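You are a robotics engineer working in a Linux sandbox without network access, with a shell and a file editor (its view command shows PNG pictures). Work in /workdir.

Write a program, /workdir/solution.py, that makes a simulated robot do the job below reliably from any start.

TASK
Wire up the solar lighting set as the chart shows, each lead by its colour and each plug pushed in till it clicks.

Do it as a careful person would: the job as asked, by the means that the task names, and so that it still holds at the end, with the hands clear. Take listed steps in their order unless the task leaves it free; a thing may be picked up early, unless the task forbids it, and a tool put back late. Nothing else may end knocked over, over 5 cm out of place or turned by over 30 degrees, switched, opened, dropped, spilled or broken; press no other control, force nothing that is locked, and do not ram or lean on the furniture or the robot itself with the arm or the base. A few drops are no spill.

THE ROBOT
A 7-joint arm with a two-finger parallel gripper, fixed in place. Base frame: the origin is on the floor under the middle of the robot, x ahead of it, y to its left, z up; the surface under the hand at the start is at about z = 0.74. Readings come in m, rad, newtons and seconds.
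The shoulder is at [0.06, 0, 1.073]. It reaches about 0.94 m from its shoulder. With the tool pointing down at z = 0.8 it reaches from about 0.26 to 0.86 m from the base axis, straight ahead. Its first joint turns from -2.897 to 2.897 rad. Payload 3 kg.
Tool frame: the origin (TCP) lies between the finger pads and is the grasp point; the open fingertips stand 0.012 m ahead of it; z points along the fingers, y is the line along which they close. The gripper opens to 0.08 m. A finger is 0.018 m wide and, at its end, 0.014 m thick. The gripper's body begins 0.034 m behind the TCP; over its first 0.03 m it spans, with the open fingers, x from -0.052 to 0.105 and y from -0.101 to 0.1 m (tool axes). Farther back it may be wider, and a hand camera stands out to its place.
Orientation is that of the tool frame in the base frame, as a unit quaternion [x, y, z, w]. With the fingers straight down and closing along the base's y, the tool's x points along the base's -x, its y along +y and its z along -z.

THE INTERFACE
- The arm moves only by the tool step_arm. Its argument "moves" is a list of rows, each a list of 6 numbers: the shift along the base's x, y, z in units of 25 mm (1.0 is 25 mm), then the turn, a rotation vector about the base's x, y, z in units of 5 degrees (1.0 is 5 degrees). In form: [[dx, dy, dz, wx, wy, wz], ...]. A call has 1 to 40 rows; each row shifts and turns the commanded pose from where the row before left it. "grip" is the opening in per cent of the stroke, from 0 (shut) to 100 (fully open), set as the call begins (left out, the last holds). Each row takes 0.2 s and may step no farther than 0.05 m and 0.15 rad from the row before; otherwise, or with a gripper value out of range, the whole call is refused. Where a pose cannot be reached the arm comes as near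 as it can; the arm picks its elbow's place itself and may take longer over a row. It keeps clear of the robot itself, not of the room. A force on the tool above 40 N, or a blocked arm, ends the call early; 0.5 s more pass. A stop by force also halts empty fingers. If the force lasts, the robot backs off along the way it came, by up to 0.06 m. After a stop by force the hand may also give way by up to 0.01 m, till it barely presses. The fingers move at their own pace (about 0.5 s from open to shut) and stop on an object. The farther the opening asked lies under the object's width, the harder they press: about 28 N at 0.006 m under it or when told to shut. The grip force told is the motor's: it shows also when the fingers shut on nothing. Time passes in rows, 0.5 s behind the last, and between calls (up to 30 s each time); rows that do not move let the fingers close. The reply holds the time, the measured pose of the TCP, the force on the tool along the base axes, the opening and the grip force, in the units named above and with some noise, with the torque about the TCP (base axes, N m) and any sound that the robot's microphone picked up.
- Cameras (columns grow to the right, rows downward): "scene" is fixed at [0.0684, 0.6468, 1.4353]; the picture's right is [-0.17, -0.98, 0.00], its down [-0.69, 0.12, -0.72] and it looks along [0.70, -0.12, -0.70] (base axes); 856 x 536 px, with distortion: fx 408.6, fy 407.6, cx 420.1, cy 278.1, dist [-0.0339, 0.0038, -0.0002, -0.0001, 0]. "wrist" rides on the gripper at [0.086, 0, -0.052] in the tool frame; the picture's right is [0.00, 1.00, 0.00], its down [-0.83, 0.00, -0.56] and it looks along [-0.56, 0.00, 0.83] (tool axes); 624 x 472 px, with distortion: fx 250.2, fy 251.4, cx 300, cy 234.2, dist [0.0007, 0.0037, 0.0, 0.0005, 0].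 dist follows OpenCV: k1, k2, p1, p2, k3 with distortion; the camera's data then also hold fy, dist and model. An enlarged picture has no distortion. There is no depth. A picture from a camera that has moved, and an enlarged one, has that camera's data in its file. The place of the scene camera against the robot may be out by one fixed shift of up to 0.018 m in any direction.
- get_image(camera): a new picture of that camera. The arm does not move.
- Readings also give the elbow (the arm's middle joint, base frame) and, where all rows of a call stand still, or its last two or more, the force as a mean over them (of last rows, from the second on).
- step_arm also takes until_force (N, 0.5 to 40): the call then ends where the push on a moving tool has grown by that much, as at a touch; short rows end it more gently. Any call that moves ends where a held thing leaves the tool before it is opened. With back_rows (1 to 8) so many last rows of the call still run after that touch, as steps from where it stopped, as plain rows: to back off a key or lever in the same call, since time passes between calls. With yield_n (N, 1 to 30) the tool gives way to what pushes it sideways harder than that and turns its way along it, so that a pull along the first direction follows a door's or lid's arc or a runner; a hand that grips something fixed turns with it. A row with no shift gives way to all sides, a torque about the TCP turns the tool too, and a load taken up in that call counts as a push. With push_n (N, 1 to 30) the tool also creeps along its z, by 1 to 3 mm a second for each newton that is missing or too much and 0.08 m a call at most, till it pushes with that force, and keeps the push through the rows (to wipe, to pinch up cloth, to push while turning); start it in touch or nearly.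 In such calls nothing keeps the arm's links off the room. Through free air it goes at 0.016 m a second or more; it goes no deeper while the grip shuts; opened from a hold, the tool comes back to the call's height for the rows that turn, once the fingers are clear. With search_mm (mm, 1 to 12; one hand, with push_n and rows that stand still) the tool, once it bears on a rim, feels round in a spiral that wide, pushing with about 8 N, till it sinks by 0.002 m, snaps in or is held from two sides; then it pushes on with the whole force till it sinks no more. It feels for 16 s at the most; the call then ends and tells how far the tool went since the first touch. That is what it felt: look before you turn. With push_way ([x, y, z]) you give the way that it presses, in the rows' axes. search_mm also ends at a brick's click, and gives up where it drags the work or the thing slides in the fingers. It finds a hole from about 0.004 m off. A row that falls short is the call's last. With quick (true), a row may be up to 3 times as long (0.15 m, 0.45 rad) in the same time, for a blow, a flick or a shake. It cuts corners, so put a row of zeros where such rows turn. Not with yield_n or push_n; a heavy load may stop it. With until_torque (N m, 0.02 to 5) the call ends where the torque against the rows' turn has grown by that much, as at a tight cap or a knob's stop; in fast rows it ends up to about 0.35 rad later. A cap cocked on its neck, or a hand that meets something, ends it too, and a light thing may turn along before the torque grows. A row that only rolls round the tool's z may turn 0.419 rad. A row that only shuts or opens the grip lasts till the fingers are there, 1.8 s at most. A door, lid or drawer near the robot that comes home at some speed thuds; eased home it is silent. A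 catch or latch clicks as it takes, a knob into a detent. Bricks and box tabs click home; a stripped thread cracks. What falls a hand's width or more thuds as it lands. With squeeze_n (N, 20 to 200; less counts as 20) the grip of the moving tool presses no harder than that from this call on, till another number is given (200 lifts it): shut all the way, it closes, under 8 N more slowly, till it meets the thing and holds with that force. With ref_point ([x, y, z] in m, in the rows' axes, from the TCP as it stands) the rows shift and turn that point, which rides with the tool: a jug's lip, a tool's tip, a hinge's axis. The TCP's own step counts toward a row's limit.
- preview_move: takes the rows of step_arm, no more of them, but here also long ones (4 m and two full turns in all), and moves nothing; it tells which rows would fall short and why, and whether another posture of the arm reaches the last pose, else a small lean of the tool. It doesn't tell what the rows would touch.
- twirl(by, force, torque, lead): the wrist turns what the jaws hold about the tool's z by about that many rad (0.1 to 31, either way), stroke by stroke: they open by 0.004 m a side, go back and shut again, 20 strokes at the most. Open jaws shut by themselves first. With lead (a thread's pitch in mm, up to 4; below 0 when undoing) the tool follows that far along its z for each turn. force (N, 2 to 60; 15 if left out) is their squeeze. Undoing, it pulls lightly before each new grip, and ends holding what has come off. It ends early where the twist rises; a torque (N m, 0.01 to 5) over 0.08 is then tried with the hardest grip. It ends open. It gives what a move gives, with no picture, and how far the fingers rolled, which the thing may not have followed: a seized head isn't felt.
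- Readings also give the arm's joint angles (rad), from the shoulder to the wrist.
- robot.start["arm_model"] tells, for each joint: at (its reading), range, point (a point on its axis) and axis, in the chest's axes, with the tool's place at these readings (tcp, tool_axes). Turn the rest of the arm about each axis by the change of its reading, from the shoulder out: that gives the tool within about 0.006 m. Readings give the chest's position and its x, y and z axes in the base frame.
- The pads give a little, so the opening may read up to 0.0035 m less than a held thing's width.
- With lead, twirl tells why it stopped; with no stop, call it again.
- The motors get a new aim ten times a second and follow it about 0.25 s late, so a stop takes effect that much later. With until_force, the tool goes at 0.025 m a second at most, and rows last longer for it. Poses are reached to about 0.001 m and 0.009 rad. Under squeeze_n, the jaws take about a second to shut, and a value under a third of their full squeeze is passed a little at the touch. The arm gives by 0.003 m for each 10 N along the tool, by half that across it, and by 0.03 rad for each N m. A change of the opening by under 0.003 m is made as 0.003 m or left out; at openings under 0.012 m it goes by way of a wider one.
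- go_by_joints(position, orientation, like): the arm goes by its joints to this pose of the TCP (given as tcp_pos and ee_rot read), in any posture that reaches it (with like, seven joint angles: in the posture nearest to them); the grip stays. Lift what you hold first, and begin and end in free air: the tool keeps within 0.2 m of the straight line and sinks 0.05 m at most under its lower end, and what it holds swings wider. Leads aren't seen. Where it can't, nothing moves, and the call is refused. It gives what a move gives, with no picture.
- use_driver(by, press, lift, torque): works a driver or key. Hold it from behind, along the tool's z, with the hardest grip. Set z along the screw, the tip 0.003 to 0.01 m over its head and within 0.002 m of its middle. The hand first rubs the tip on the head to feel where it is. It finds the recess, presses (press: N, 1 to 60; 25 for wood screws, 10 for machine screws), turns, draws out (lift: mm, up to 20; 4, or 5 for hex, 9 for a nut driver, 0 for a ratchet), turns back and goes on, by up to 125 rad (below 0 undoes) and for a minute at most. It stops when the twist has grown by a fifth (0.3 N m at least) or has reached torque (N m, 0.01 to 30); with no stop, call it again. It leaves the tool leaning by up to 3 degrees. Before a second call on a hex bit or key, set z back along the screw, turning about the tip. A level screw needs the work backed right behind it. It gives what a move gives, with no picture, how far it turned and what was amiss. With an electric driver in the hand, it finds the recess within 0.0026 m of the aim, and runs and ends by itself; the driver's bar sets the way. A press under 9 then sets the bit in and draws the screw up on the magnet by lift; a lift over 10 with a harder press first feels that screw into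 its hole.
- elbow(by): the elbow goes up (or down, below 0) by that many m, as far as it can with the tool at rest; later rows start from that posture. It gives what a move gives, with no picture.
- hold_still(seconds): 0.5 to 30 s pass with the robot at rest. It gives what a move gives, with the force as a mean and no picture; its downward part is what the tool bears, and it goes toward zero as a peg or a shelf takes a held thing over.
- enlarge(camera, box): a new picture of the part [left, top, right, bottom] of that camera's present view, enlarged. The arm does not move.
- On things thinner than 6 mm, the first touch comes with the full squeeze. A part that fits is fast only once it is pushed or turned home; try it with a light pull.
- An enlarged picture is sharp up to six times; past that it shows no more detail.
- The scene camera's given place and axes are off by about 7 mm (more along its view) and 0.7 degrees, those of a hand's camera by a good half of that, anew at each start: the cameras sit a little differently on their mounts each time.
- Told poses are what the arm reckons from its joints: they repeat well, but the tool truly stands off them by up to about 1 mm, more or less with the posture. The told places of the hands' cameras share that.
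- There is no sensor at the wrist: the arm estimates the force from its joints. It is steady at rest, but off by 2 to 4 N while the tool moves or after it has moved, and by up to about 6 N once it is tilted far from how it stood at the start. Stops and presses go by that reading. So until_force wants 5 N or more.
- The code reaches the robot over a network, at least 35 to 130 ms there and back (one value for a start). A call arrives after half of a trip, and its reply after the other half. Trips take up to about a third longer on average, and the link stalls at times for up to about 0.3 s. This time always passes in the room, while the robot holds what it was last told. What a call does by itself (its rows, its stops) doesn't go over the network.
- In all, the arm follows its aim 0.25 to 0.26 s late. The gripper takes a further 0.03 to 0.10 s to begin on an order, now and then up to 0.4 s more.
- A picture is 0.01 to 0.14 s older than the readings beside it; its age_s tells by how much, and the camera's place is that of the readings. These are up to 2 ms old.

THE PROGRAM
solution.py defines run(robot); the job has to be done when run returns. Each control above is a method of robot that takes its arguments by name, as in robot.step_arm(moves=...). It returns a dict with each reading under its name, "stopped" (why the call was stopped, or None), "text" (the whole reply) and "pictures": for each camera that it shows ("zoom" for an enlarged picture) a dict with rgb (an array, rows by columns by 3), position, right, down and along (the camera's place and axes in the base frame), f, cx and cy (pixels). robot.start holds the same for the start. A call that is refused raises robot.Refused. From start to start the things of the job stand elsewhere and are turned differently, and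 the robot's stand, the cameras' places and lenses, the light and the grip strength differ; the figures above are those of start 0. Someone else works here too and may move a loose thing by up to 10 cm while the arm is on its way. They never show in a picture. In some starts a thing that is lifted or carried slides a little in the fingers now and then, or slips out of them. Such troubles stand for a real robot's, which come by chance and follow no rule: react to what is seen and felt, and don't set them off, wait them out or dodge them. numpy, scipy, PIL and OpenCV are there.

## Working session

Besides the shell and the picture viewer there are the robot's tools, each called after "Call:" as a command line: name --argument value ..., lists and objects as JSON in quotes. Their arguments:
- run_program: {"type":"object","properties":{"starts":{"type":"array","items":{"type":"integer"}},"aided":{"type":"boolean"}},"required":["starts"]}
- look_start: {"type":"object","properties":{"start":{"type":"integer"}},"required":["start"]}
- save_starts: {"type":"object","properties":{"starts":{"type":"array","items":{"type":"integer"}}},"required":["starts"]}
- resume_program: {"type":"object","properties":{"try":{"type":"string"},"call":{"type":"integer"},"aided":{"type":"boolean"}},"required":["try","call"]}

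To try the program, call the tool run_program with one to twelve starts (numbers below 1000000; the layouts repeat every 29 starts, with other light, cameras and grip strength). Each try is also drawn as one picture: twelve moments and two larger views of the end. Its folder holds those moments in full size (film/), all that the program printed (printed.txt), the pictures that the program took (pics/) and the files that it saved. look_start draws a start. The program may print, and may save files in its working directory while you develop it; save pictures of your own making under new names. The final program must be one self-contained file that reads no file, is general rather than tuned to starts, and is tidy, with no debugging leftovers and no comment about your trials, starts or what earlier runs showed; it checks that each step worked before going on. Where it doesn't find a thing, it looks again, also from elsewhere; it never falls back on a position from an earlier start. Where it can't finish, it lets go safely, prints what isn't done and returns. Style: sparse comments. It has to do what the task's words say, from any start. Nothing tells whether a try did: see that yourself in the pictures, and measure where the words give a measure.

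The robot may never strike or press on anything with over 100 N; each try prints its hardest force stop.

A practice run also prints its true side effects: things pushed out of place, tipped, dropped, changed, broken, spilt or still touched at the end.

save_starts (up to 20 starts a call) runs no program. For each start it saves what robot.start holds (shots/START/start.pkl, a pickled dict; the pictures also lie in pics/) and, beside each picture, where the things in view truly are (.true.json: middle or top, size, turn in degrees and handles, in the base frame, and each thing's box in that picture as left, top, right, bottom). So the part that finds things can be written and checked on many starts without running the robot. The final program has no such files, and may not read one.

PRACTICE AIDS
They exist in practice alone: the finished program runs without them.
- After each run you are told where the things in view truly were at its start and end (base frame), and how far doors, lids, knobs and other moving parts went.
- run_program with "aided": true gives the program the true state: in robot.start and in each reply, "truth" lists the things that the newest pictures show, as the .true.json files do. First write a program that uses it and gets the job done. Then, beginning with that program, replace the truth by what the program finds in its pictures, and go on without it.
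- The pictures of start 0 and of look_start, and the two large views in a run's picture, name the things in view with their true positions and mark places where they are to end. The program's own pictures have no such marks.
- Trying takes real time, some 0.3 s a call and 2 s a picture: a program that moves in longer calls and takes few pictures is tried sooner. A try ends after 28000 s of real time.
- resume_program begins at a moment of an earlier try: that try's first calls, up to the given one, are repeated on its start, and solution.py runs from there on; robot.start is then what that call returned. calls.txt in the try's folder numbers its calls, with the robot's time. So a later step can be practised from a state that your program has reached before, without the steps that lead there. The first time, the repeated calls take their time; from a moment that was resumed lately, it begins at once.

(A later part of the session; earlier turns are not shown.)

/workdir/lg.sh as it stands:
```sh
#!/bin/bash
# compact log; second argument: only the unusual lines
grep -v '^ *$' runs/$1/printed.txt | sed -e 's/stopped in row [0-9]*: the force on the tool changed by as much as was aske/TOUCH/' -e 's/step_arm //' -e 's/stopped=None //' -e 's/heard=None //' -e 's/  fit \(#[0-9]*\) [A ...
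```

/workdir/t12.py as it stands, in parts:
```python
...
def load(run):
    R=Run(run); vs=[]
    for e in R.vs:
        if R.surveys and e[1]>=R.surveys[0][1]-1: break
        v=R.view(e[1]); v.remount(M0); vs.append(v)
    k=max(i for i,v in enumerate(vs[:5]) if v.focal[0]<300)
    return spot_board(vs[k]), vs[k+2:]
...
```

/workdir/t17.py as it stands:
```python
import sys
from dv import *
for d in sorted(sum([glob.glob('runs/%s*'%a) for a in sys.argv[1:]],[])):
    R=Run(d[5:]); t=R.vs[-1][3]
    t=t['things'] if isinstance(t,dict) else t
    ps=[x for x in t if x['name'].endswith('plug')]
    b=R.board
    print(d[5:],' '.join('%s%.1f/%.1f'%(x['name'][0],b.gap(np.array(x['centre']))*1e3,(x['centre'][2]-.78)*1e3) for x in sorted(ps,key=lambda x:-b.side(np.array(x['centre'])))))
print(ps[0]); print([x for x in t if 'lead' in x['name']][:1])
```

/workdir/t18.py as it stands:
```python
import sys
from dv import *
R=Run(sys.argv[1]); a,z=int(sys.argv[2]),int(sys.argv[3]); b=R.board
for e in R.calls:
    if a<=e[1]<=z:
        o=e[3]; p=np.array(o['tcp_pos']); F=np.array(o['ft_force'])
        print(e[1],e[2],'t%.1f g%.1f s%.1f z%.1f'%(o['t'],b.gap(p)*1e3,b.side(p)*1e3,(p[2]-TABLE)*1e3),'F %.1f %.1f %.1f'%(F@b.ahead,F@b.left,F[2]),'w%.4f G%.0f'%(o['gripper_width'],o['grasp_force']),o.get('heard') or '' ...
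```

```bash
cd /workdir && cat src/f_job.py; cat shim.py
```

```text
class Hold:
    """How a plug sits in the fingers."""

    def __init__(self, plug, grasp):
        axes = tool_axes(*grasp[3:])
        self.front, self.axis = (axes.T @ vector * [1, 0, 1] for vector in (plug.front - grasp[:3], plug.axis))
        self.tilt = max(grasp[4] - plug.pitch, np.radians(30))

    def before(self, board, socket, gap):
        """The pose that has the plug's body that far from the face.

        A plug held askew has its tip in line with the socket at first and, once that is in, the part in the fingers.
        """
        back = np.interp(gap, [0.004, 0.007], [GRASP_BACK, -PLUG_PIN])
        place = board.sockets[socket] - (gap + back) * board.ahead
        return pose(place - tool_axes(board.yaw, self.tilt) @ (self.front - back * self.axis), board.yaw, self.tilt)


class Job:
    CARRY_HEIGHT = TABLE + 0.075

    def __init__(self, robot):
        self.arm = Arm(robot)
        self.camera = Camera(self.arm)
        self.board, self.wires, self.plan, self.room = None, None, None, None
        self.seated, self.suspect = {}, set()
        self.felt, self.tried, self.relaid = [], [], []

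    def station(self, gap=0.30, side=0.0):
        tilt = np.radians(-12)
        return pose(self.board.at(gap, side, 0.45) - tool_axes(self.board.yaw, tilt) @ CAMERA_AT, self.board.yaw, tilt)

    def go_to_station(self, goal, elbow=1):
        if not self.arm.near(goal) and not self.arm.hindrance(goal):
            self.arm.move(goal, grip=100)
        return self.arm.swing(goal, elbow)

    def reachable(self, paths):
        """The first of the paths that the arm can follow, if need be from another posture."""
        for elbow in (None, 1, -1, 0):
            if elbow is None or self.go_to_station(self.station(), elbow):
                too_far = True
                for path in paths:
                    hindrance = self.arm.hindrance(*path)
                    if not hindrance:
                        return path
                    too_far &= "stretched" in hindrance
                if too_far:
                    break
        return None

    def look_from(self, goal, points):
        """A picture of the points from that pose, or from as near to it as the arm comes."""
        if not self.arm.move(goal) and "stretched" not in self.arm.reply["text"] and self.reachable([[goal]]):
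            self.arm.move(goal)
        return self.camera.look(points)

    def find_board(self):
        for yaw in (0.0, 0.6, -0.6, 1.2, -1.2):
            self.arm.move(pose(0.42 * heading(yaw) + 1.15 * UP, yaw, 0.1), grip=100)
            for _ in range(4):
                view = self.camera.look()
                earlier, self.board = self.board, spot_board(view)
                if self.board is None:
                    break
                if earlier and np.linalg.norm(earlier.middle - self.board.middle) < 0.03:
                    self.camera.cloth = cloth_colour(view.rgb)
                    return
                self.go_to_station(self.station())
        raise GiveUp("the board with the devices was not found")

    def read_wires(self):
        board = self.board
        for distance, turn, elevation, half in ((0.42, 0.0, 0.21, 0.26), (0.38, 0.0, 0.35, 0.24),
                                                (0.42, 0.15, 0.3, 0.3), (0.42, -0.15, 0.3, 0.3)):
            goal = camera_pose(board.at(-0.21, 0, 0.21), distance, board.yaw + turn, elevation)
            corners = [board.at(-0.21, side, height) for side in (-half, half) for height in (0.06, 0.27)]
            self.wires = read_chart(self.look_from(goal, corners))
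            if self.wires:
                return
        raise GiveUp("the chart could not be read")

    def locate_sockets(self):
        board, sightings = self.board, []
        for stops in (np.linspace(0.365, -0.365, 5), np.linspace(-0.42, 0.42, 6), np.linspace(0.4, -0.4, 7)):
            for number, share in enumerate(stops):
                target, sign = board.at(0, share * board.length, SOCKET_HEIGHT), (-1) ** number
                for distance, turn, elevation, roll in ((0.21, 0.3, 0.4, 0.35), (0.26, -0.3, 0.8, -0.35))[::sign]:
                    goal = camera_pose(target, distance, board.yaw + sign * turn, elevation, roll)
                    view = self.look_from(goal, [target - 0.11 * board.left, target + 0.11 * board.left])
                    sightings += [(view, point) for point in spot_sockets(view, board)]
            fit = fit_sockets(sightings, board, self.camera.mount)
            if fit:
                self.board, self.camera.mount = fit
                return
        raise GiveUp("the ten sockets were not found")

    def home(self, socket):
        return Plug(self.seated[socket], self.board.sockets[socket], self.board.yaw, socket=socket)

    def survey(self):
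        """Makes out all leads, looking from elsewhere if one is unclear, and notes plugs that may have come out."""
        board, best, shown = self.board, None, set()
        for gap, side in ((0.30, 0.0), (0.30, 0.15), (0.30, -0.15), (0.36, 0.0)):
            if not self.go_to_station(self.station(gap, side)):
                continue
            if self.arm.width < 0.07:
                self.arm.grip(0.08)
            plan = Plan([self.camera.look([board.at(near, edge) for near in (-0.04, gap + 0.16)
                                           for edge in (-0.02 * sign, 0.56 * sign)]) for sign in (-1, 1)],
                        board, self.camera.cloth)
            shown |= {socket for socket in self.seated if plan.shows(self.home(socket))}
            plugs = []
            for colour in COLOURS:
                plugs += plan.leads(colour, [wire[1:] for wire in self.wires if wire[0] == colour],
                                    [self.home(socket) for socket in self.seated if self.seated[socket] == colour])
            merit = sum(1.0 if plug.doubt < Plan.NO_LINK else 0.5 for plug in plugs)
            if best is None or merit > best[0]:
                best = merit, plugs, plan
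            if merit == SOCKETS:
                break
        if best is None:
            raise GiveUp("the arm could not get to where it sees the table")
        if "pop" in self.arm.sounds:
            self.suspect, self.felt, self.arm.sounds = set(self.seated), [], ""
        self.suspect |= {socket for socket in self.seated if socket not in shown and self.felt.count(socket) < 2}
        self.plan, self.room = best[2], Room(board, self.wires, self.seated, best[1])
        return Planner(self.room, self.plan, self.tried, self.relaid)

    def inspect(self, plug):
        """The plug's exact pose from two close views; None if it isn't where it was seen."""
        middle, views = plug.at(PLUG_BODY / 2), []
        above = np.sin(1.08) * UP - np.cos(1.08) * self.board.ahead
        for swing in (0.32, -0.32):
            way = Rotation.from_rotvec(swing * plug.axis).apply(above)
            turn = np.clip(wrap(np.arctan2(-way[1], -way[0]) - self.board.yaw), -0.7, 0.7)
            goal = self.room.kept_off(camera_pose(middle, 0.24, self.board.yaw + turn, np.arcsin(way[2])))
            views.append(self.look_from(goal, plug.patch([-0.02, 0.06], [-0.04, 0.04])))
        fitted, quality = fit_plug(plug, views, self.camera.cloth, [0.004, 0.004, 0.003, 0.15, 0.1])
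        above_table = fitted.at(PLUG_BODY / 2)[2] - TABLE - PLUG_RADIUS - PLUG_BODY / 2 * abs(np.sin(fitted.pitch))
        if above_table < 0.003:
            fitted.front[2] -= above_table
        return fitted if quality > 0.55 else None

    def find_cable(self, plug, grasp):
        """The grasp set right by two close views, as a cable may stand off the table; None if it isn't there."""
        spot = plug.cable[np.linalg.norm(plug.cable[:, :2] - grasp[:2], axis=1).argmin()]
        ray = self.plan.along_rays(spot, TABLE + CABLE_RADIUS + np.arange(0.0, 0.07, 0.001))
        elevation = np.interp(np.linalg.norm(spot[:2]), [0.4, 0.65], [1.4, 1.08])
        middle, left = camera_pose(ray[15], 0.22, self.board.yaw, elevation), heading(grasp[3] + np.pi / 2)
        corners = ray[[0, -1], None] + 0.025 * np.array([heading(angle) for angle in np.arange(0, 6.2, np.pi / 4)])
        views = [self.look_from(self.room.kept_off(shifted(middle, side * left)), corners) for side in (0.07, -0.07)]
        found = fit_cable(plug.colour, ray, grasp[3], views, self.camera.cloth)
        return found and pose(np.r_[found[0][:2], max(grasp[2], found[0][2] + 0.005)], found[1], 0.0)

    def close_on(self, grasp, opening):
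        """Comes down to the grasp and shuts the fingers; False if the way was blocked."""
        arm = self.arm
        if not arm.move(shifted(grasp, 0.13 * UP), shifted(grasp, 0.04 * UP), grip=opening / 0.0008):
            return False
        if not arm.step(shifted(grasp, 0.006 * UP), speed=0.008, until_force=12):
            return False
        arm.settle(shifted(grasp, 0.006 * UP))
        if not arm.step(grasp, speed=0.0015, until_force=10) and not arm.step(shifted(arm.aim, 0.001 * UP)):
            return False
        if arm.tcp[2] < grasp[2] - 0.0004:
            arm.step(shifted(arm.aim, (grasp[2] - arm.tcp[2]) * UP))
        return arm.near(grasp, 0.003, 0.05) and arm.grip(0.0)

    def holds_plug(self):
        return 0.0095 < self.arm.width < 0.0135

    def let_go(self, opening):
        """Away from the sockets the fingers open fully just above the table, so that no cable stays hung on them."""
        arm = self.arm
        arm.grip(opening)
        if self.board.gap(arm.tcp) > 0.05:
            arm.step(shifted(arm.aim, 0.013 * UP), speed=0.007)
            arm.grip(0.08)
        path = self.room.way_out(arm.aim)
        if not arm.move(*path):
            arm.move(path[-1])

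    def carry_path(self, grasp, hold, socket):
        start, end = grasp.copy(), hold.before(self.board, socket, 0.045)
        start[2] = end[2] = self.CARRY_HEIGHT
        return ([self.room.kept_off(start + share * (end - start)) for share in np.linspace(0, 1, 7)]
                + [hold.before(self.board, socket, 0.022)])

    def push(self, *poses, firm=False):
        """Pushes the held plug through the poses, then takes the force off; True if it clicked.

        A plug that clicks only at the very end, or any that clicks if firm is set, gets a second push.
        """
        arm, ahead, clicks = self.arm, self.board.ahead, self.arm.sounds.count("snap")
        arm.step(*poses, speed=0.0016, until_force=22)
        late = arm.sounds.count("snap") == clicks
        arm.step(shifted(arm.aim, (arm.tcp - arm.aim[:3]) @ ahead * ahead))
        clicked = arm.sounds.count("snap") > clicks
        if clicked and (late or firm):
            self.push(shifted(arm.aim, 0.008 * ahead))
        return clicked

    def insert(self, hold, socket):
        """Tries the socket's middle first, then feels round it; a pin that jams in the mouth is set straighter."""
        arm, board = self.arm, self.board
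        for side, rise in ((0, 0), (0, -0.003), (0, 0.003), (0.003, 0), (-0.003, 0), (0, -0.006), (0, 0.006)):
            before, mouth, inside, beyond = (shifted(hold.before(board, socket, gap), side * board.left + rise * UP)
                                             for gap in (0.014, 0.007, 0.004, -0.0075))
            if not (self.holds_plug() and arm.move(before, speed=0.005)):
                break
            arm.settle(before)
            if self.push(mouth, inside, beyond):
                return True
            if board.gap(arm.tcp) < board.gap(inside[:3]) + 0.002:
                for lift in (0.002, -0.002):
                    mend = (lift - rise / 2) * UP - side / 2 * board.left
                    arm.step(shifted(inside, mend), speed=0.0016, until_force=15)
                    if self.push(shifted(beyond, mend), firm=True):
                        return True
            arm.step(mouth, before, speed=0.005)
        return False

    def put_down(self):
        arm = self.arm
        spot = self.room.kept_off(shifted(arm.aim, -max(0.0, 0.09 - self.board.gap(arm.tcp)) * self.board.ahead))
        low = np.r_[spot[:2], lowest(spot[4]) + 0.006, spot[3:]]
        arm.step(spot, self.room.kept_off(low), speed=0.015, until_force=12)

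    def plug_in(self, plug):
        """False if the arm can't get at the plug."""
        arm, room, socket = self.arm, self.room, self.room.socket(plug)
        self.tried.append(plug.front)
        seen = self.inspect(plug)
        if seen is None:
            return True
        grasp = room.grasp(seen)
        hold = Hold(seen, grasp)
        home = hold.before(self.board, socket, -0.004)
        if not self.reachable([[shifted(grasp, 0.13 * UP), grasp, *self.carry_path(grasp, hold, socket), home, *room.way_out(home)]]):
            self.tried.append(plug.front)
            return False
        if self.close_on(grasp, PLUG_OPENING) and self.holds_plug():
            hold = Hold(seen, arm.now)
            if arm.move(*self.carry_path(grasp, hold, socket), speed=0.02) and self.insert(hold, socket):
                self.seated[socket] = plug.colour
                self.tried.pop()
            elif self.holds_plug():
                self.put_down()
        self.let_go(PLUG_OPENING + 0.004)
        return True

    def press_home(self, socket):
        """Feels whether a plug is still in its socket, and pushes it in again."""
        arm, plug = self.arm, self.home(socket)
        grasp = self.room.grasp(plug)
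        clear, above, _ = self.room.way_out(grasp)
        self.felt.append(socket)
        if not self.reachable([[shifted(above, 0.06 * UP), above, clear, grasp, *self.room.way_out(grasp)]]):
            return
        if arm.move(shifted(above, 0.06 * UP), above, clear, grip=(PLUG_OPENING + 0.004) / 0.0008):
            if arm.step(grasp, speed=0.008, until_force=12):
                arm.grip(0.0)
                if self.holds_plug():
                    self.push(shifted(grasp, 0.012 * self.board.ahead))
                else:
                    del self.seated[socket]
        self.let_go(PLUG_OPENING + 0.004)

    def move_cable(self, plug, paths):
        """Takes a cable at the start of one of the paths and lays it down at its end; False if none is in reach."""
        arm = self.arm
        path = self.reachable([[shifted(path[0], 0.13 * UP), *path, *self.room.way_out(path[-1])] for path in paths])
        if path is None:
            return False
        planned, *rest = path[1:-3]
        self.tried += [planned[:3], rest[-1][:3]]
        grasp = self.find_cable(plug, planned)
        if grasp is None:
            return True
        top = len(rest) // 2 - 1
        lift = [np.r_[goal[:2], max(goal[2], grasp[2]), grasp[3:]] for goal in rest[:top]]
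        if self.close_on(grasp, CABLE_OPENING) and 0.0012 < arm.width < 0.0055:
            self.relaid.append(self.room.wire(plug))
            tether = {"until_force": 10} if plug.loose_ends() == 1 else {}
            if arm.step(*lift, speed=0.02, until_force=10) and arm.step(*rest[top:-3], speed=0.02, **tether):
                arm.step(*rest[-3:], speed=0.005, until_force=10)
            else:
                arm.step(shifted(grasp, 0.008 * UP), speed=0.005, until_force=10)
        self.let_go(CABLE_OPENING)
        return True

    def wire_up(self):
        idle = 0
        for _ in range(50):
            planner = self.survey()
            if self.suspect:
                while self.suspect:
                    self.press_home(self.suspect.pop())
            elif len(self.seated) == SOCKETS:
                return
            elif not any(self.move_cable(plug, paths) if paths else self.plug_in(plug) for plug, paths in planner.choices()):
                idle, self.tried = idle + 1, []
                if idle == 3:
                    raise GiveUp("no remaining plug could be found and taken")
        raise GiveUp("too many attempts failed")

    def unfinished(self):
        if not self.wires:
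            return "no lead is plugged in"
        return "; ".join(f"the {colour} lead from socket {first + 1} to socket {second + 1} is not fully plugged in"
                         for colour, first, second in self.wires if not {first, second} <= set(self.seated) - self.suspect)


def run(robot):
    job = Job(robot)
    try:
        job.find_board()
        job.read_wires()
        job.locate_sockets()
        job.wire_up()
    except (GiveUp, robot.Refused) as reason:
        if job.room and job.arm.tcp[2] < TABLE + 0.2:
            if job.arm.width < 0.0135:
                job.put_down()
            job.let_go(PLUG_OPENING + 0.004)
        print(f"Not done, as {reason}: {job.unfinished()}.")
    else:
        print("All five leads are wired as the chart shows.")


import pickle, time
np.set_printoptions(linewidth=200, suppress=True, precision=4)
LOG = []; TRUTH = [None]; NCALL = [0]
class Spy:
    def __init__(s, r): s.r = r; s.start = r.start; s.Refused = r.Refused; s.t = 0
    def __getattr__(s, n):
        f = getattr(s.r, n)
        def g(**k):
            o = f(**k); NCALL[0] += 1
            if o.get('truth'): TRUTH[0] = o['truth']
            if 't' in o: s.t = o['t']
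            if n != 'preview_move' and 'tcp_pos' in o:
                LOG.append(('call', NCALL[0], n, {a: b for a, b in o.items() if a not in ('pictures', 'truth')}))
                if o.get('stopped') or o.get('heard') or 'out of reach' in o['text']:
                    print('   #%d %s stopped=%s heard=%s F=%s w=%.4f %s' % (NCALL[0], n, str(o.get('stopped'))[:70], o.get('heard'), o['ft_force'], o['gripper_width'], 'REACH' if 'out of reach' in o['text'] else ''))
            return o
        return g
def patch(owner, name, after):
    f = owner[name] if isinstance(owner, dict) else getattr(owner, name)
    def g(*a, **k):
        o = f(*a, **k); after(o, *a, **k); return o
    owner.__setitem__(name, g) if isinstance(owner, dict) else setattr(owner, name, g)
JOB = [None]
def show(p):
    if p is None: return 'None'
    b = JOB[0].board
    return '%s[g%.1f s%.1f z%.1f y%.1f p%.1f]' % (p.colour[0].upper(), b.gap(p.front) * 1e3, b.side(p.front) * 1e3, (p.front[2] - TABLE) * 1e3, np.degrees(wrap(p.yaw - b.yaw)), np.degrees(p.pitch))
def plain(p): return (p.colour, p.front, p.yaw, p.pitch, p.socket)
def truth_of(p):
    t = TRUTH[0]
    if not t: return ''
    t = t['things'] if isinstance(t, dict) else t
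    c = p.at(.0155); ts = [x for x in t if x['name'] == p.colour + ' plug']
    if not ts: return ''
    x = min(ts, key=lambda x: np.linalg.norm(np.array(x['centre']) - c)); d = c - np.array(x['centre'])
    return 'err(fwd %.1f lat %.1f z %.1f yaw %.1f) tilt %s' % (d @ p.axis * 1e3, d @ p.left * 1e3, d[2] * 1e3, np.degrees(wrap(p.yaw - np.radians(x['yaw'] + 90))), x.get('tilt'))
def a_look(v, cam, points=None):
    v.call = NCALL[0]; LOG.append(('view', v.call, {k: x for k, x in v.__dict__.items() if k != 'rgb'}, TRUTH[0]))
patch(Camera, 'look', a_look)
def a_fit(o, plug, views, cloth, spread, **k):
    LOG.append(('fit', [v.call for v in views], plain(plug), plain(o[0]), o[1], spread))
    print('  fit #%s %s -> %s q=%.2f %s' % (views[-1].call, show(plug), show(o[0]), o[1], truth_of(o[0])))
patch(globals(), 'fit_plug', a_fit)
def a_survey(o, job, *a, **k):
    ps = job.room.plugs
    LOG.append(('survey', NCALL[0], dict(job.seated), [plain(p) for p in ps], [p.cable for p in ps], [p.doubt for p in ps], list(job.tried)))
    print('survey #%d t=%.0f seated=%s n=%d %s' % (NCALL[0], job.arm.robot.t, ''.join(map(str, sorted(job.seated))), len(ps), ' '.join('HIDDEN ' + show(p) for p in ps if p.doubt >= Plan.NO_LINK)))
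patch(Job, 'survey', a_survey)
def a_sock(o, job):
    LOG.append(('board', dict(job.board.__dict__), job.camera.mount, job.camera.cloth, job.wires))
    print('board', job.board.middle, '%.2f' % np.degrees(job.board.yaw), 'mount', job.camera.mount * 1e3, 'cloth', job.camera.cloth, '#', NCALL[0])
patch(Job, 'locate_sockets', a_sock)
def ps(job, g): return 'g%.0f s%.0f z%.0f y%.0f' % (job.board.gap(g[:3]) * 1e3, job.board.side(g[:3]) * 1e3, (g[2] - TABLE) * 1e3, np.degrees(g[3] - job.board.yaw))
patch(Job, 'insert', lambda o, job, hold, socket: print('  insert #%d' % NCALL[0], socket, o, 'w=%.4f' % job.arm.width, 'tilt %.1f' % np.degrees(hold.tilt)))
patch(Job, 'close_on', lambda o, job, g, w: print('  %s #%d %s w=%.4f' % ('grasp' if o else 'BLOCKED', NCALL[0], ps(job, g), job.arm.width), '' if o else job.arm.now - g))
patch(Job, 'find_cable', lambda o, job, plug, g: print('  found #%d' % NCALL[0], 'NONE' if o is None else 'ahead %.1f left %.1f up %.1f yaw %.0f' % ((o - g)[:3] @ heading(g[3]) * 1e3, (o - g)[:3] @ heading(g[3] + np.pi / 2) * 1e3, (o - g)[2] * 1e3, np.degrees(o[3] - g[3]))))
patch(Job, 'put_down', lambda o, job: print('  PUT DOWN #%d' % NCALL[0]))
patch(Job, 'press_home', lambda o, job, s: print('  PRESS #%d' % NCALL[0], s, s in job.seated))
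patch(Job, 'move_cable', lambda o, job, plug, paths: print('  cable #%d' % NCALL[0], plug.colour[0].upper(), o, ps(job, paths[0][0]), '->', ps(job, paths[0][-1]), 'top %.0f' % ((paths[0][6][2] - TABLE) * 1e3)))
_lg = Job.let_go
def let_go(job, opening):
    if job.arm.width < 0.0012: print('  EMPTY at let_go #%d' % NCALL[0], ps(job, job.arm.now))
    _lg(job, opening)
Job.let_go = let_go
patch(Arm, 'hindrance', lambda o, *a: o and print('  hindrance #%d' % NCALL[0], o[o.find('('):][:60]))
patch(Arm, 'swing', lambda o, arm, g, e: (o and e == 1) or print('  swing #%d' % NCALL[0], e, o))
patch(Job, '__init__', lambda o, job, robot: JOB.__setitem__(0, job))
_run = run
def run(robot):
    t = time.time()
    try: _run(Spy(robot))
    finally:
        pickle.dump(LOG, open('log.pkl', 'wb'))
        print(' ' * 3000); print('END seated', sorted(JOB[0].seated), 'calls', NCALL[0], 'real %.0f' % (time.time() - t))
```

```bash
cd /workdir && python3 t18.py 028_start56 165 186; sed -n '176,182p' runs/028_start56/calls.txt | cut -c1-400; grep -n "#178" runs/028_start56/printed.txt; ls runs/028_start56; python3 - <<'E'
import pickle
L=pickle.load(open('/workdir/runs/028_start56/log.pkl','rb')) if __import__('os').path.exists('/workdir/runs/028_start56/log.pkl') else None
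for e in L:
    if e[0]=='call' and 173<=e[1]<=180:
        print(e[1],e[2],e[3]['text'][:700]); print()
E
```

```text
165 step_arm t292.0 g227.5 s0.0 z380.1 F -1.0 -0.0 -0.8 w0.0800 G0  
174 step_arm t298.7 g132.1 s-96.4 z148.9 F -2.2 0.7 0.6 w0.0800 G0  
176 step_arm t300.1 g112.9 s41.8 z149.7 F -1.7 -1.5 1.8 w0.0800 G0  
178 step_arm t306.9 g90.6 s-28.4 z63.5 F -2.1 1.2 2.2 w0.0157 G0  stopped in row 29: the force on the tool
179 step_arm t307.7 g90.7 s-28.5 z63.6 F -1.6 1.1 1.5 w0.0157 G0  
180 step_arm t308.7 g91.1 s-28.5 z76.1 F -2.1 -0.4 0.8 w0.0157 G0  
181 step_arm t309.8 g91.1 s-28.4 z76.0 F -2.2 -0.3 0.8 w0.0800 G0  
182 step_arm t312.0 g220.6 s-28.2 z269.8 F 0.0 -0.5 0.2 w0.0800 G0  
184 step_arm t317.8 g228.0 s-0.3 z381.8 F -0.7 -0.7 -0.4 w0.0800 G0  
185 go_by_joints t321.3 g226.2 s0.5 z381.2 F -1.4 -0.7 -0.3 w0.0800 G0  
186 step_arm t322.1 g227.3 s-0.1 z381.4 F -0.9 -0.3 -0.3 w0.0800 G0  
176 300.1 s step_arm
177 300.1 s enlarge
178 306.9 s step_arm
179 307.7 s step_arm
180 308.7 s step_arm
181 309.8 s step_arm
182 312.0 s step_arm
37:   #178 step_arm stopped=stopped in row 29: the force on the tool passed its limit at 40 N (the heard=None F=[-2.1, 1.2, 2.2] w=0.0157 
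38:  BLOCKED #178 g92 s-29 z13 y172 w=0.0157 [ 0.0009  0.0004  0.0503  0.0016 -0.0004  0.006 ]
calls.txt
film
film.png
log.pkl
pics
printed.txt
solution.py
174 step_arm t: 298.7
tcp_pos: [0.6072, -0.2931, 0.8889]
ee_rot: [0.001, 0.999, 0.0, -0.053]
ft_force: [-2.2, 0.7, 0.6]
wrist_torque: [-0.01, -0.14, 0.26]
gripper_width: 0.08
grasp_force: 0.0
joint angles: [0.391, 0.806, -1.014, 1.819, 0.714, 1.063, -0.913]
elbow: [0.326, 0.0339, 1.2598]
joints allow a turn about the tool's z of: [3.142, -3.142]
chest position: [0.0001, -0.0001, 1.0729]
chest axes: [[1.0, -0.0001, 0.0], [0.0001, 1.0, 0.0001], [0.0, -0.0001, 1.0]]

176 step_arm t: 300.1
tcp_pos: [0.6264, -0.1549, 0.8897]
ee_rot: [0.002, 0.999, -0.002, -0.052]
ft_force: [-1.7, -1.5, 1.8]
wrist_torque: [0.3, -0.12, 0.13]
gripper_width: 0.08
grasp_force: 0.1
joint angles: [0.702, 0.74, -1.061, 1.955, 0.721, 1.021, -0.717]
elbow: [0.2919, 0.102, 1.2789]
joints allow a turn about the tool's z of: [2.967, -3.316]
chest position: [-0.0, -0.0001, 1.0729]
chest axes: [[1.0, 0.0, 0.0001], [0.0, 1.0, 0.0001], [-0.0001, -0.0001, 1.0]]

178 step_arm t: 306.9
tcp_pos: [0.6487, -0.2251, 0.8035]
ee_rot: [0.998, -0.07, 0.0, 0.003]
ft_force: [-2.1, 1.2, 2.2]
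wrist_torque: [-0.03, -0.25, 0.24]
gripper_width: 0.0157
grasp_force: 0.1
joint angles: [-0.171, 0.649, -0.197, 1.89, 0.192, 0.618, -3.489]
elbow: [0.3091, -0.0601, 1.276]
joints allow a turn about the tool's z of: [6.109, -0.873]
chest position: [0.0001, -0.0, 1.0729]
chest axes: [[1.0, -0.0001, 0.0], [0.0001, 1.0, 0.0], [0.0, 0.0, 1.0]]
stops so far: 1, the hardest at 40 N
stopped in row 29: the force on the tool passed its limit at 40 N (the readings are from after the stop); the commanded pose is now the measured one

179 step_arm t: 307.7
tcp_pos: [0.6486, -0.2252, 0.8036]
ee_rot: [0.998, -0.07, -0.001, 0.003]
ft_force: [-1.6, 1.1, 1.5]
mean force: [-1.61, 1.1, 1.56]
wrist_torque: [-0.03, -0.16, 0.22]
gripper_width: 0.0157
grasp_force: 0.2
joint angles: [-0.171, 0.649, -0.197, 1.89, 0.192, 0.621, -3.489]
elbow: [0.3092, -0.0589, 1.2762]
joints allow a turn about the tool's z of: [6.109, -0.873]
chest position: [0.0001, -0.0, 1.0729]
chest axes: [[1.0, 0.0, 0.0], [0.0, 1.0, 0.0], [0.0, 0.0, 1.0]]
stops so far: 1, the hardest at 40 N

180 step_arm t: 308.7
tcp_pos: [0.6482, -0.2252, 0.8161]
ee_rot: [0.998, -0.07, -0.002, 0.003]
ft_force: [-2.1, -0.4, 0.8]
wrist_torque: [0.16, -0.02, 0.03]
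gripper_width: 0.0157
grasp_force: 0.0
joint angles: [-0.169, 0.623, -0.201, 1.895, 0.183, 0.642, -3.482]
elbow: [0.3041, -0.0578, 1.282]
joints allow a turn about the tool's z of: [6.109, -0.873]
chest position: [0.0001, -0.0, 1.0729]
chest axes: [[1.0, 0.0, 0.0], [0.0, 1.0, 0.0], [0.0, 0.0, 1.0]]
stops so far: 1, the hardest at 40 N
```

```bash
cd /workdir && for s in 71 67 80; do echo "== $s"; ./lg.sh 028_start$s q; done
```

```text
== 71
  grasp #72 g113 s-319 z16 y-17 w=0.0120 
  grasp #118 g82 s349 z16 y22 w=0.0120 
  found #134 ahead -0.0 left -1.5 up 0.0 yaw 0
  cable #146 Y True g241 s-59 z13 y67 -> g398 s200 z17 y90 top 262
  found #157 ahead -1.0 left -0.1 up 0.0 yaw 0
  cable #169 R True g203 s49 z13 y-7 -> g392 s-189 z17 y-61 top 316
  grasp #207 g130 s-58 z16 y-34 w=0.0120 
  insert #333 6 False w=0.0118 tilt 31.3
  PUT DOWN #334
  grasp #396 g226 s233 z16 y91 w=0.0120 
END seated [0, 1, 2, 3, 4, 5, 6, 7, 8, 9] calls 407 real 932
== 67
  found #38 ahead 0.0 left -2.2 up 0.0 yaw 0
  cable #50 W True g278 s91 z13 y69 -> g403 s-55 z17 y90 top 266
  found #59 ahead 0.0 left 0.6 up 0.0 yaw 0
  cable #72 Y True g288 s-168 z13 y-89 -> g328 s380 z17 y-90 top 266
   #79 F=[-1.5, -1.2, -1.8] w=0.0799 REACH
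  found #150 ahead 0.0 left -0.1 up 0.0 yaw 0
  cable #162 W True g111 s-244 z13 y-23 -> g189 s-265 z17 y-0 top 119
  found #191 ahead -0.0 left 0.6 up 0.0 yaw 0
  cable #203 R True g222 s96 z13 y-73 -> g323 s20 z17 y-90 top 262
  found #237 ahead -0.3 left 0.5 up 0.0 yaw 0
  cable #250 R True g152 s-24 z13 y-32 -> g258 s-40 z17 y0 top 83
  found #282 ahead -0.0 left 0.6 up 0.0 yaw 0
  cable #294 Y True g233 s239 z13 y-76 -> g295 s125 z17 y-90 top 263
  grasp #375 g158 s397 z16 y65 w=0.0120 
END seated [0, 1, 2, 3, 4, 5, 6, 7, 8, 9] calls 385 real 918
== 80
  found #79 ahead -0.0 left 0.6 up 0.0 yaw 0
  cable #90 Y True g349 s111 z13 y-64 -> g298 s275 z17 y-90 top 266
  found #144 ahead 1.6 left -0.2 up 0.0 yaw 0
  cable #157 R True g252 s155 z13 y-80 -> g420 s-73 z17 y-61 top 262
  found #166 ahead 0.0 left 0.6 up 0.0 yaw 0
  cable #179 Y True g302 s-117 z13 y-82 -> g372 s170 z17 y-90 top 280
  swing #202 1 False
  found #258 ahead -0.4 left 0.2 up 0.0 yaw 0
  cable #271 W True g98 s-21 z13 y32 -> g162 s-10 z17 y-0 top 107
  found #304 ahead 0.7 left 3.8 up 2.0 yaw -10
  cable #316 R True g417 s-84 z13 y-37 -> g342 s5 z17 y-90 top 265
END seated [0, 1, 2, 3, 4, 5, 6, 7, 8, 9] calls 367 real 859
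```

```bash
cd /workdir && for s in 85 89 66 68 99 75 84 86; do echo "== $s"; ./lg.sh 028_start$s q | grep -v -e 'found' -e '  grasp' ; done; python3 t17.py 028
```

```text
== 85
   #26 F=[0.1, 2.4, 1.5] w=0.0801 REACH
  cable #95 Y True g298 s-164 z13 y87 -> g343 s140 z17 y90 top 266
  hindrance #149 (row 19: the arm is stretched; short by 0.009 m and 0.087 ra
  hindrance #150 (row 18: the arm is stretched; short by 0.031 m and 0.314 ra
  hindrance #151 (row 19: the arm is stretched; short by 0.014 m and 0.122 ra
  hindrance #152 (row 18: the arm is stretched; short by 0.04 m and 0.349 rad
  cable #171 W True g92 s-24 z13 y-6 -> g397 s-19 z17 y-119 top 424
  cable #281 W True g280 s15 z13 y-38 -> g313 s-160 z17 y90 top 266
  cable #341 W True g155 s-114 z13 y26 -> g270 s-115 z17 y-0 top 95
END seated [0, 1, 2, 3, 4, 5, 6, 7, 8, 9] calls 366 real 849
== 89
  cable #144 R True g280 s38 z13 y-65 -> g414 s95 z17 y-90 top 262
  cable #166 W True g280 s-37 z13 y-82 -> g390 s-175 z17 y-90 top 298
  cable #187 Y True g246 s-46 z13 y64 -> g398 s200 z17 y90 top 262
END seated [0, 1, 2, 3, 4, 5, 6, 7, 8, 9] calls 325 real 777
== 66
  cable #145 Y True g258 s-67 z13 y72 -> g390 s278 z17 y61 top 262
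  cable #166 W True g267 s11 z13 y-77 -> g297 s-100 z17 y-90 top 280
  cable #297 Y True g201 s205 z13 y77 -> g228 s155 z17 y-0 top 83
END seated [0, 1, 2, 3, 4, 5, 6, 7, 8, 9] calls 323 real 730
== 68
  cable #95 W True g269 s-27 z13 y-87 -> g398 s-85 z17 y-90 top 262
  cable #139 R True g112 s99 z13 y48 -> g168 s50 z17 y0 top 113
  cable #183 Y True g258 s-225 z13 y-62 -> g294 s140 z17 y-90 top 262
  cable #296 Y True g297 s130 z13 y-76 -> g286 s155 z17 y-90 top 269
END seated [0, 1, 2, 3, 4, 5, 6, 7, 8, 9] calls 345 real 805
== 99
  cable #113 Y True g149 s218 z13 y-25 -> g219 s245 z17 y-0 top 89
  cable #158 Y True g224 s-51 z13 y62 -> g405 s215 z17 y90 top 268
  cable #180 W True g224 s104 z13 y84 -> g297 s-100 z17 y90 top 265
  cable #241 R True g264 s62 z13 y-56 -> g309 s-25 z17 y-90 top 262
  cable #305 Y True g407 s229 z13 y73 -> g286 s125 z17 y90 top 269
END seated [0, 1, 2, 3, 4, 5, 6, 7, 8, 9] calls 352 real 880
== 75
  cable #135 Y True g333 s-72 z13 y-78 -> g388 s65 z17 y-90 top 266
  cable #156 R True g246 s190 z13 y74 -> g384 s-40 z17 y90 top 262
  hindrance #277 (row 7: joint 3, 7 at its end (1 is at the shoulder); short 
END seated [0, 1, 2, 3, 4, 5, 6, 7, 8, 9] calls 297 real 691
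== 84
   #64 F=[-1.0, 2.4, -1.8] w=0.0799 REACH
  cable #102 Y True g300 s-133 z13 y85 -> g384 s50 z17 y90 top 262
  cable #163 R True g218 s186 z13 y51 -> g406 s-55 z17 y90 top 284
  cable #275 R True g401 s-77 z13 y-50 -> g342 s5 z17 y-90 top 265
END seated [0, 1, 2, 3, 4, 5, 6, 7, 8, 9] calls 323 real 765
== 86
  cable #137 R True g261 s179 z13 y77 -> g405 s-112 z17 y61 top 262
  cable #162 Y True g278 s-62 z13 y68 -> g270 s218 z17 y61 top 262
  cable #273 R True g412 s-120 z13 y78 -> g331 s20 z17 y90 top 269
END seated [0, 1, 2, 3, 4, 5, 6, 7, 8, 9] calls 327 real 783
028_start56 y13.5/0.0 y13.4/0.0 y13.4/0.0 y14.4/-1.0 r13.3/0.0 w13.3/0.0 r13.3/-1.0 w13.2/0.0 w13.2/0.0 w13.1/0.0
028_start66 y14.1/0.0 y14.1/0.0 y14.1/0.0 y14.1/0.0 r14.1/0.0 w14.1/0.0 r14.1/0.0 w14.0/0.0 w14.0/0.0 w14.0/0.0
028_start67 y14.7/0.0 y14.5/-1.0 y14.4/0.0 y14.3/0.0 r14.2/0.0 w14.1/0.0 r13.9/-1.0 w13.8/0.0 w13.7/-1.0 w13.6/0.0
028_start68 y12.8/0.0 y12.9/0.0 y12.9/0.0 y12.9/0.0 r12.9/0.0 w13.0/0.0 r13.0/0.0 w13.0/-1.0 w13.1/-1.0 w13.1/0.0
028_start71 y14.6/0.0 y14.6/0.0 y14.6/0.0 y14.6/0.0 r14.6/0.0 w15.3/0.0 r14.6/0.0 w14.6/0.0 w15.3/0.0 w14.5/0.0
028_start75 y13.6/-1.0 y13.6/0.0 y13.7/0.0 y13.7/-1.0 r13.7/0.0 w13.7/0.0 r13.7/0.0 w13.7/0.0 w13.7/0.0 w13.7/0.0
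028_start80 y13.8/0.0 y13.8/-1.0 y13.8/0.0 y13.8/0.0 r13.7/0.0 w13.7/0.0 r13.7/0.0 w13.7/0.0 w13.6/0.0 w13.6/0.0
028_start84 y13.1/0.0 y13.1/0.0 y13.1/-1.0 y13.1/0.0 r13.1/0.0 w14.5/0.0 r13.1/0.0 w13.1/0.0 w13.0/0.0 w13.0/0.0
028_start85 y14.2/0.0 y14.2/0.0 y14.3/0.0 y14.3/-1.0 r14.3/0.0 w14.3/0.0 r14.4/0.0 w14.4/0.0 w14.4/0.0 w14.5/-1.0
028_start86 y13.4/0.0 y13.5/0.0 y13.5/0.0 y13.6/0.0 r13.6/0.0 w13.7/0.0 r13.8/0.0 w13.8/0.0 w13.9/0.0 w13.9/0.0
028_start89 y12.8/0.0 y12.8/0.0 y12.8/0.0 y12.9/-1.0 r12.9/0.0 w12.9/0.0 r13.0/0.0 w13.0/0.0 w13.0/0.0 w13.1/-1.0
028_start99 y13.4/0.0 y13.4/0.0 y13.3/0.0 y13.3/0.0 r13.3/0.0 w14.2/-1.0 r13.2/0.0 w13.1/0.0 w13.1/0.0 w13.0/0.0
{'name': 'yellow plug', 'centre': [0.726, 0.168, 0.78], 'size': [0.013, 0.013, 0.048], 'yaw': -90.0, 'tilt': 90, 'foot_top_z': [0.773, 0.787]}
[{'name': 'yellow lead', 'centre': [0.622, 0.128, 0.76], 'corners': [[0.703, 0.168, 0.78], [0.569, 0.156, 0.746], [0.569, 0.099, 0.745], [0.703, 0.09, 0.78]], 'top_z': 0.78}]
```

```bash
cd /workdir && cat t17.py; cat t18.py; grep -n "insert" runs/028_start84/printed.txt; python3 - <<'E'
import pickle, numpy as np
L=pickle.load(open('/workdir/runs/028_start84/log.pkl','rb'))
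b=[e for e in L if e[0]=='board'][0][1]
s=b['sockets'][5]
last=None
for e in L:
    if e[0]=='view' and e[3]:
        t=e[3]; t=t['things'] if isinstance(t,dict) else t
        for x in t:
            if 'plug' in x['name'] and np.linalg.norm(np.array(x['centre'])-s)<0.02:
                c=(x['centre'],x['yaw'],x.get('tilt'))
                if c!=last: print(e[1],x)
                last=c
E
```

```text
import sys
from dv import *
for d in sorted(sum([glob.glob('runs/%s*'%a) for a in sys.argv[1:]],[])):
    R=Run(d[5:]); t=R.vs[-1][3]
    t=t['things'] if isinstance(t,dict) else t
    ps=[x for x in t if x['name'].endswith('plug')]
    b=R.board
    print(d[5:],' '.join('%s%.1f/%.1f'%(x['name'][0],b.gap(np.array(x['centre']))*1e3,(x['centre'][2]-.78)*1e3) for x in sorted(ps,key=lambda x:-b.side(np.array(x['centre'])))))
print(ps[0]); print([x for x in t if 'lead' in x['name']][:1])
import sys
from dv import *
R=Run(sys.argv[1]); a,z=int(sys.argv[2]),int(sys.argv[3]); b=R.board
for e in R.calls:
    if a<=e[1]<=z:
        o=e[3]; p=np.array(o['tcp_pos']); F=np.array(o['ft_force'])
        print(e[1],e[2],'t%.1f g%.1f s%.1f z%.1f'%(o['t'],b.gap(p)*1e3,b.side(p)*1e3,(p[2]-TABLE)*1e3),'F %.1f %.1f %.1f'%(F@b.ahead,F@b.left,F[2]),'w%.4f G%.0f'%(o['gripper_width'],o['grasp_force']),o.get('heard') or '', (o['stopped'] or '')[:40])
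6:  insert #55 8 True w=0.0118 tilt 31.8
12:  insert #77 9 True w=0.0119 tilt 31.6
21:  insert #122 5 True w=0.0118 tilt 31.6
26:  insert #141 7 True w=0.0118 tilt 31.3
35:  insert #183 2 True w=0.0115 tilt 31.7
40:  insert #205 3 True w=0.0119 tilt 31.5
45:  insert #228 1 True w=0.0116 tilt 31.2
50:  insert #251 0 True w=0.0119 tilt 31.4
59:  insert #294 4 True w=0.0115 tilt 31.7
64:  insert #317 6 True w=0.0115 tilt 31.4
127 {'name': 'white plug', 'centre': [0.662, 0.435, 0.78], 'size': [0.013, 0.013, 0.048], 'yaw': -45.0, 'tilt': 90, 'foot_top_z': [0.773, 0.787]}
322 {'name': 'white plug', 'centre': [0.661, 0.434, 0.78], 'size': [0.013, 0.013, 0.048], 'yaw': -44.0, 'tilt': 90, 'foot_top_z': [0.773, 0.787]}
```

```bash
cd /workdir && python3 t18.py 028_start84 112 126; python3 t18.py 028_start84 300 325; python3 - <<'E'
import pickle, numpy as np
L=pickle.load(open('/workdir/runs/028_start84/log.pkl','rb'))
b=[e for e in L if e[0]=='board'][0][1]
print(b)
print([(s-b['middle'])@b['left'] for s in b['sockets']])
print([e[1] for e in L if e[0]=='view'][-20:])
E
ls runs/028_start84/film runs/028_start84/pics | tail -30
```

```text
114 step_arm t190.7 g114.0 s-9.6 z55.9 F 1.1 1.6 -1.0 w0.0214 G0  
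115 step_arm t192.7 g113.3 s-9.2 z21.8 F 2.1 -0.3 -1.2 w0.0214 G0  
116 step_arm t193.5 g113.1 s-8.9 z22.1 F 2.4 -0.3 -1.0 w0.0214 G0  
117 step_arm t195.1 g113.1 s-9.0 z16.8 F 2.8 -0.6 -0.9 w0.0214 G0  
118 step_arm t196.1 g113.1 s-8.3 z16.7 F 2.7 0.1 -0.5 w0.0118 G27  
119 step_arm t199.0 g46.7 s-16.3 z49.9 F 2.0 2.4 0.1 w0.0118 G27  
120 step_arm t200.0 g38.1 s-15.9 z50.3 F 1.6 0.0 -2.2 w0.0118 G27  
121 step_arm t203.6 g22.3 s-16.7 z50.0 F -16.5 3.1 0.8 w0.0118 G27 snap 
122 step_arm t204.4 g22.3 s-16.6 z49.9 F -0.4 -0.1 -2.2 w0.0118 G27  
123 step_arm t205.5 g22.1 s-16.0 z50.0 F 1.6 -0.4 -1.3 w0.0248 G0  
124 step_arm t207.9 g220.6 s-16.5 z270.2 F 1.1 0.8 -1.0 w0.0248 G0  
126 step_arm t210.1 g227.1 s0.0 z381.9 F 1.1 -0.5 -1.1 w0.0799 G0  
300 step_arm t527.0 g226.8 s-0.1 z380.7 F 0.1 0.3 -2.0 w0.0798 G0  
303 step_arm t531.5 g213.9 s-66.5 z144.4 F 0.8 0.5 -1.8 w0.0798 G0  
305 step_arm t534.2 g161.1 s-35.5 z159.5 F 0.6 0.3 -0.7 w0.0798 G0  
308 step_arm t537.2 g155.6 s-39.8 z55.0 F 2.6 0.8 -1.4 w0.0206 G0  
309 step_arm t539.1 g155.8 s-39.0 z21.8 F 0.4 -0.2 0.6 w0.0206 G0  
310 step_arm t540.8 g155.4 s-38.7 z15.1 F 1.6 -0.7 -0.2 w0.0206 G0  
311 step_arm t541.7 g155.4 s-38.9 z16.5 F 1.6 -0.4 -2.8 w0.0206 G0  
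312 step_arm t542.7 g155.4 s-38.9 z16.4 F 1.5 -0.2 -2.7 w0.0116 G26  
313 step_arm t545.5 g45.4 s-116.3 z49.6 F 2.5 0.4 -2.6 w0.0116 G27  
314 step_arm t546.6 g37.9 s-117.1 z49.3 F 1.6 1.5 -1.2 w0.0116 G27  
315 step_arm t547.4 g37.9 s-115.9 z49.6 F 1.7 -0.7 -0.6 w0.0116 G27  
316 step_arm t551.3 g22.5 s-116.9 z49.2 F 2.3 -2.4 -2.8 w0.0115 G27 snap stopped in row 15: the force on the tool
317 step_arm t552.1 g22.5 s-116.8 z49.2 F 0.6 -4.3 -4.2 w0.0115 G27  
318 step_arm t552.9 g22.3 s-115.7 z49.5 F 2.6 -0.6 -1.0 w0.0241 G0  
319 step_arm t555.5 g219.7 s-116.0 z269.6 F 3.0 0.1 0.0 w0.0245 G0  
321 step_arm t557.6 g226.8 s1.1 z382.1 F 1.3 -1.1 -1.7 w0.0799 G0  
{'middle': array([0.65920651, 0.45627611, 0.74      ]), 'yaw': np.float64(0.7853152589592375), 'length': np.float64(0.762657863125483), 'ahead': array([0.7071654 , 0.70704816, 0.        ]), 'left': array([-0.70704816,  0.7071654 ,  0.        ]), 'sockets': array([[0.45527556, 0.66024087, 0.78      ],
       [0.51392686, 0.60157985, 0.78      ],
       [0.54501653, 0.57048502, 0.78      ],
       [0.60013196, 0.51536045, 0.78      ],
       [0.63545198, 0.48003457, 0.78      ],
       [0.67074661, 0.44473409, 0.78      ],
       [0.74154183, 0.37392713, 0.78      ],
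       [0.80370432, 0.31175433, 0.78      ],
       [0.83476644, 0.28068706, 0.78      ],
       [0.88637801, 0.22906694, 0.78      ]])}
[np.float64(0.2884258292341006), np.float64(0.20547348791210748), np.float64(0.16150240362347743), np.float64(0.08355094941403973), np.float64(0.03359676133681659), np.float64(-0.016321519237254202), np.float64(-0.11644938088664689), np.float64(-0.20436770842447996), np.float64(-0.24829982824470234), np.float64(-0.3212956514766139)]
[215, 217, 233, 234, 236, 238, 256, 257, 260, 262, 278, 279, 281, 283, 301, 302, 304, 306, 322, 323]
275_zoom.json
275_zoom.png
294_zoom.json
294_zoom.png
295_zoom.json
295_zoom.png
299_zoom.json
299_zoom.png
301_zoom.json
301_zoom.png
318_zoom.json
318_zoom.png
319_zoom.json
319_zoom.png
322_zoom.json
322_zoom.png
324_zoom.json
324_zoom.png
343_zoom.json
343_zoom.png
344_zoom.json
344_zoom.png
346_zoom.json
346_zoom.png
348_zoom.json
348_zoom.png
365_zoom.json
365_zoom.png
366_zoom.json
366_zoom.png
```

```bash
cd /workdir && cat > t24.py <<'E'
import sys,glob,pickle,numpy as np
for d in sorted(sum([glob.glob('runs/%s*'%a) for a in sys.argv[1:]],[])):
    try: L=pickle.load(open(d+'/log.pkl','rb'))
    except Exception: continue
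    b=[e for e in L if e[0]=='board'][0][1]
    ins=[l.split() for l in open(d+'/printed.txt') if l.startswith('  insert')]
    order=' '.join('%s@%s'%(w[2],w[1][1:]) for w in ins)
    out=[]
    for k,s in enumerate(b['sockets']):
        hist=[]
        for e in L:
            if e[0]=='view' and e[3]:
                t=e[3]; t=t['things'] if isinstance(t,dict) else t
                for x in t:
                    if 'plug' in x['name'] and np.linalg.norm(np.array(x['centre'])-s)<0.02:
                        g=round((s-np.array(x['centre']))@b['ahead']*1e3,1)
                        if not hist or g!=hist[-1][1]: hist.append((e[1],g,x['yaw']))
        if len(hist)>1: out.append((k,[(a,float(b_),c) for a,b_,c in hist]))
    if out: print(d[5:],order); [print('    ',o) for o in out]
E
python3 t24.py 025 026 028
```

```text
026_start54 8@52 9@74 0@97 1@118 5@177 7@198 4@242 6@265 2@287 3@312
     (5, [(182, 14.0, -45.0), (270, 15.4, -44.0)])
028_start56 1@48 0@71 9@118 8@138 3@210 2@234 7@268 4@338 5@362 6@384
     (3, [(215, 13.4, -90.0), (239, 14.4, -90.0)])
028_start84 8@55 9@77 5@122 7@141 2@183 3@205 1@228 0@251 4@294 6@317
     (5, [(127, 13.1, -45.0), (322, 14.5, -44.0)])
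```

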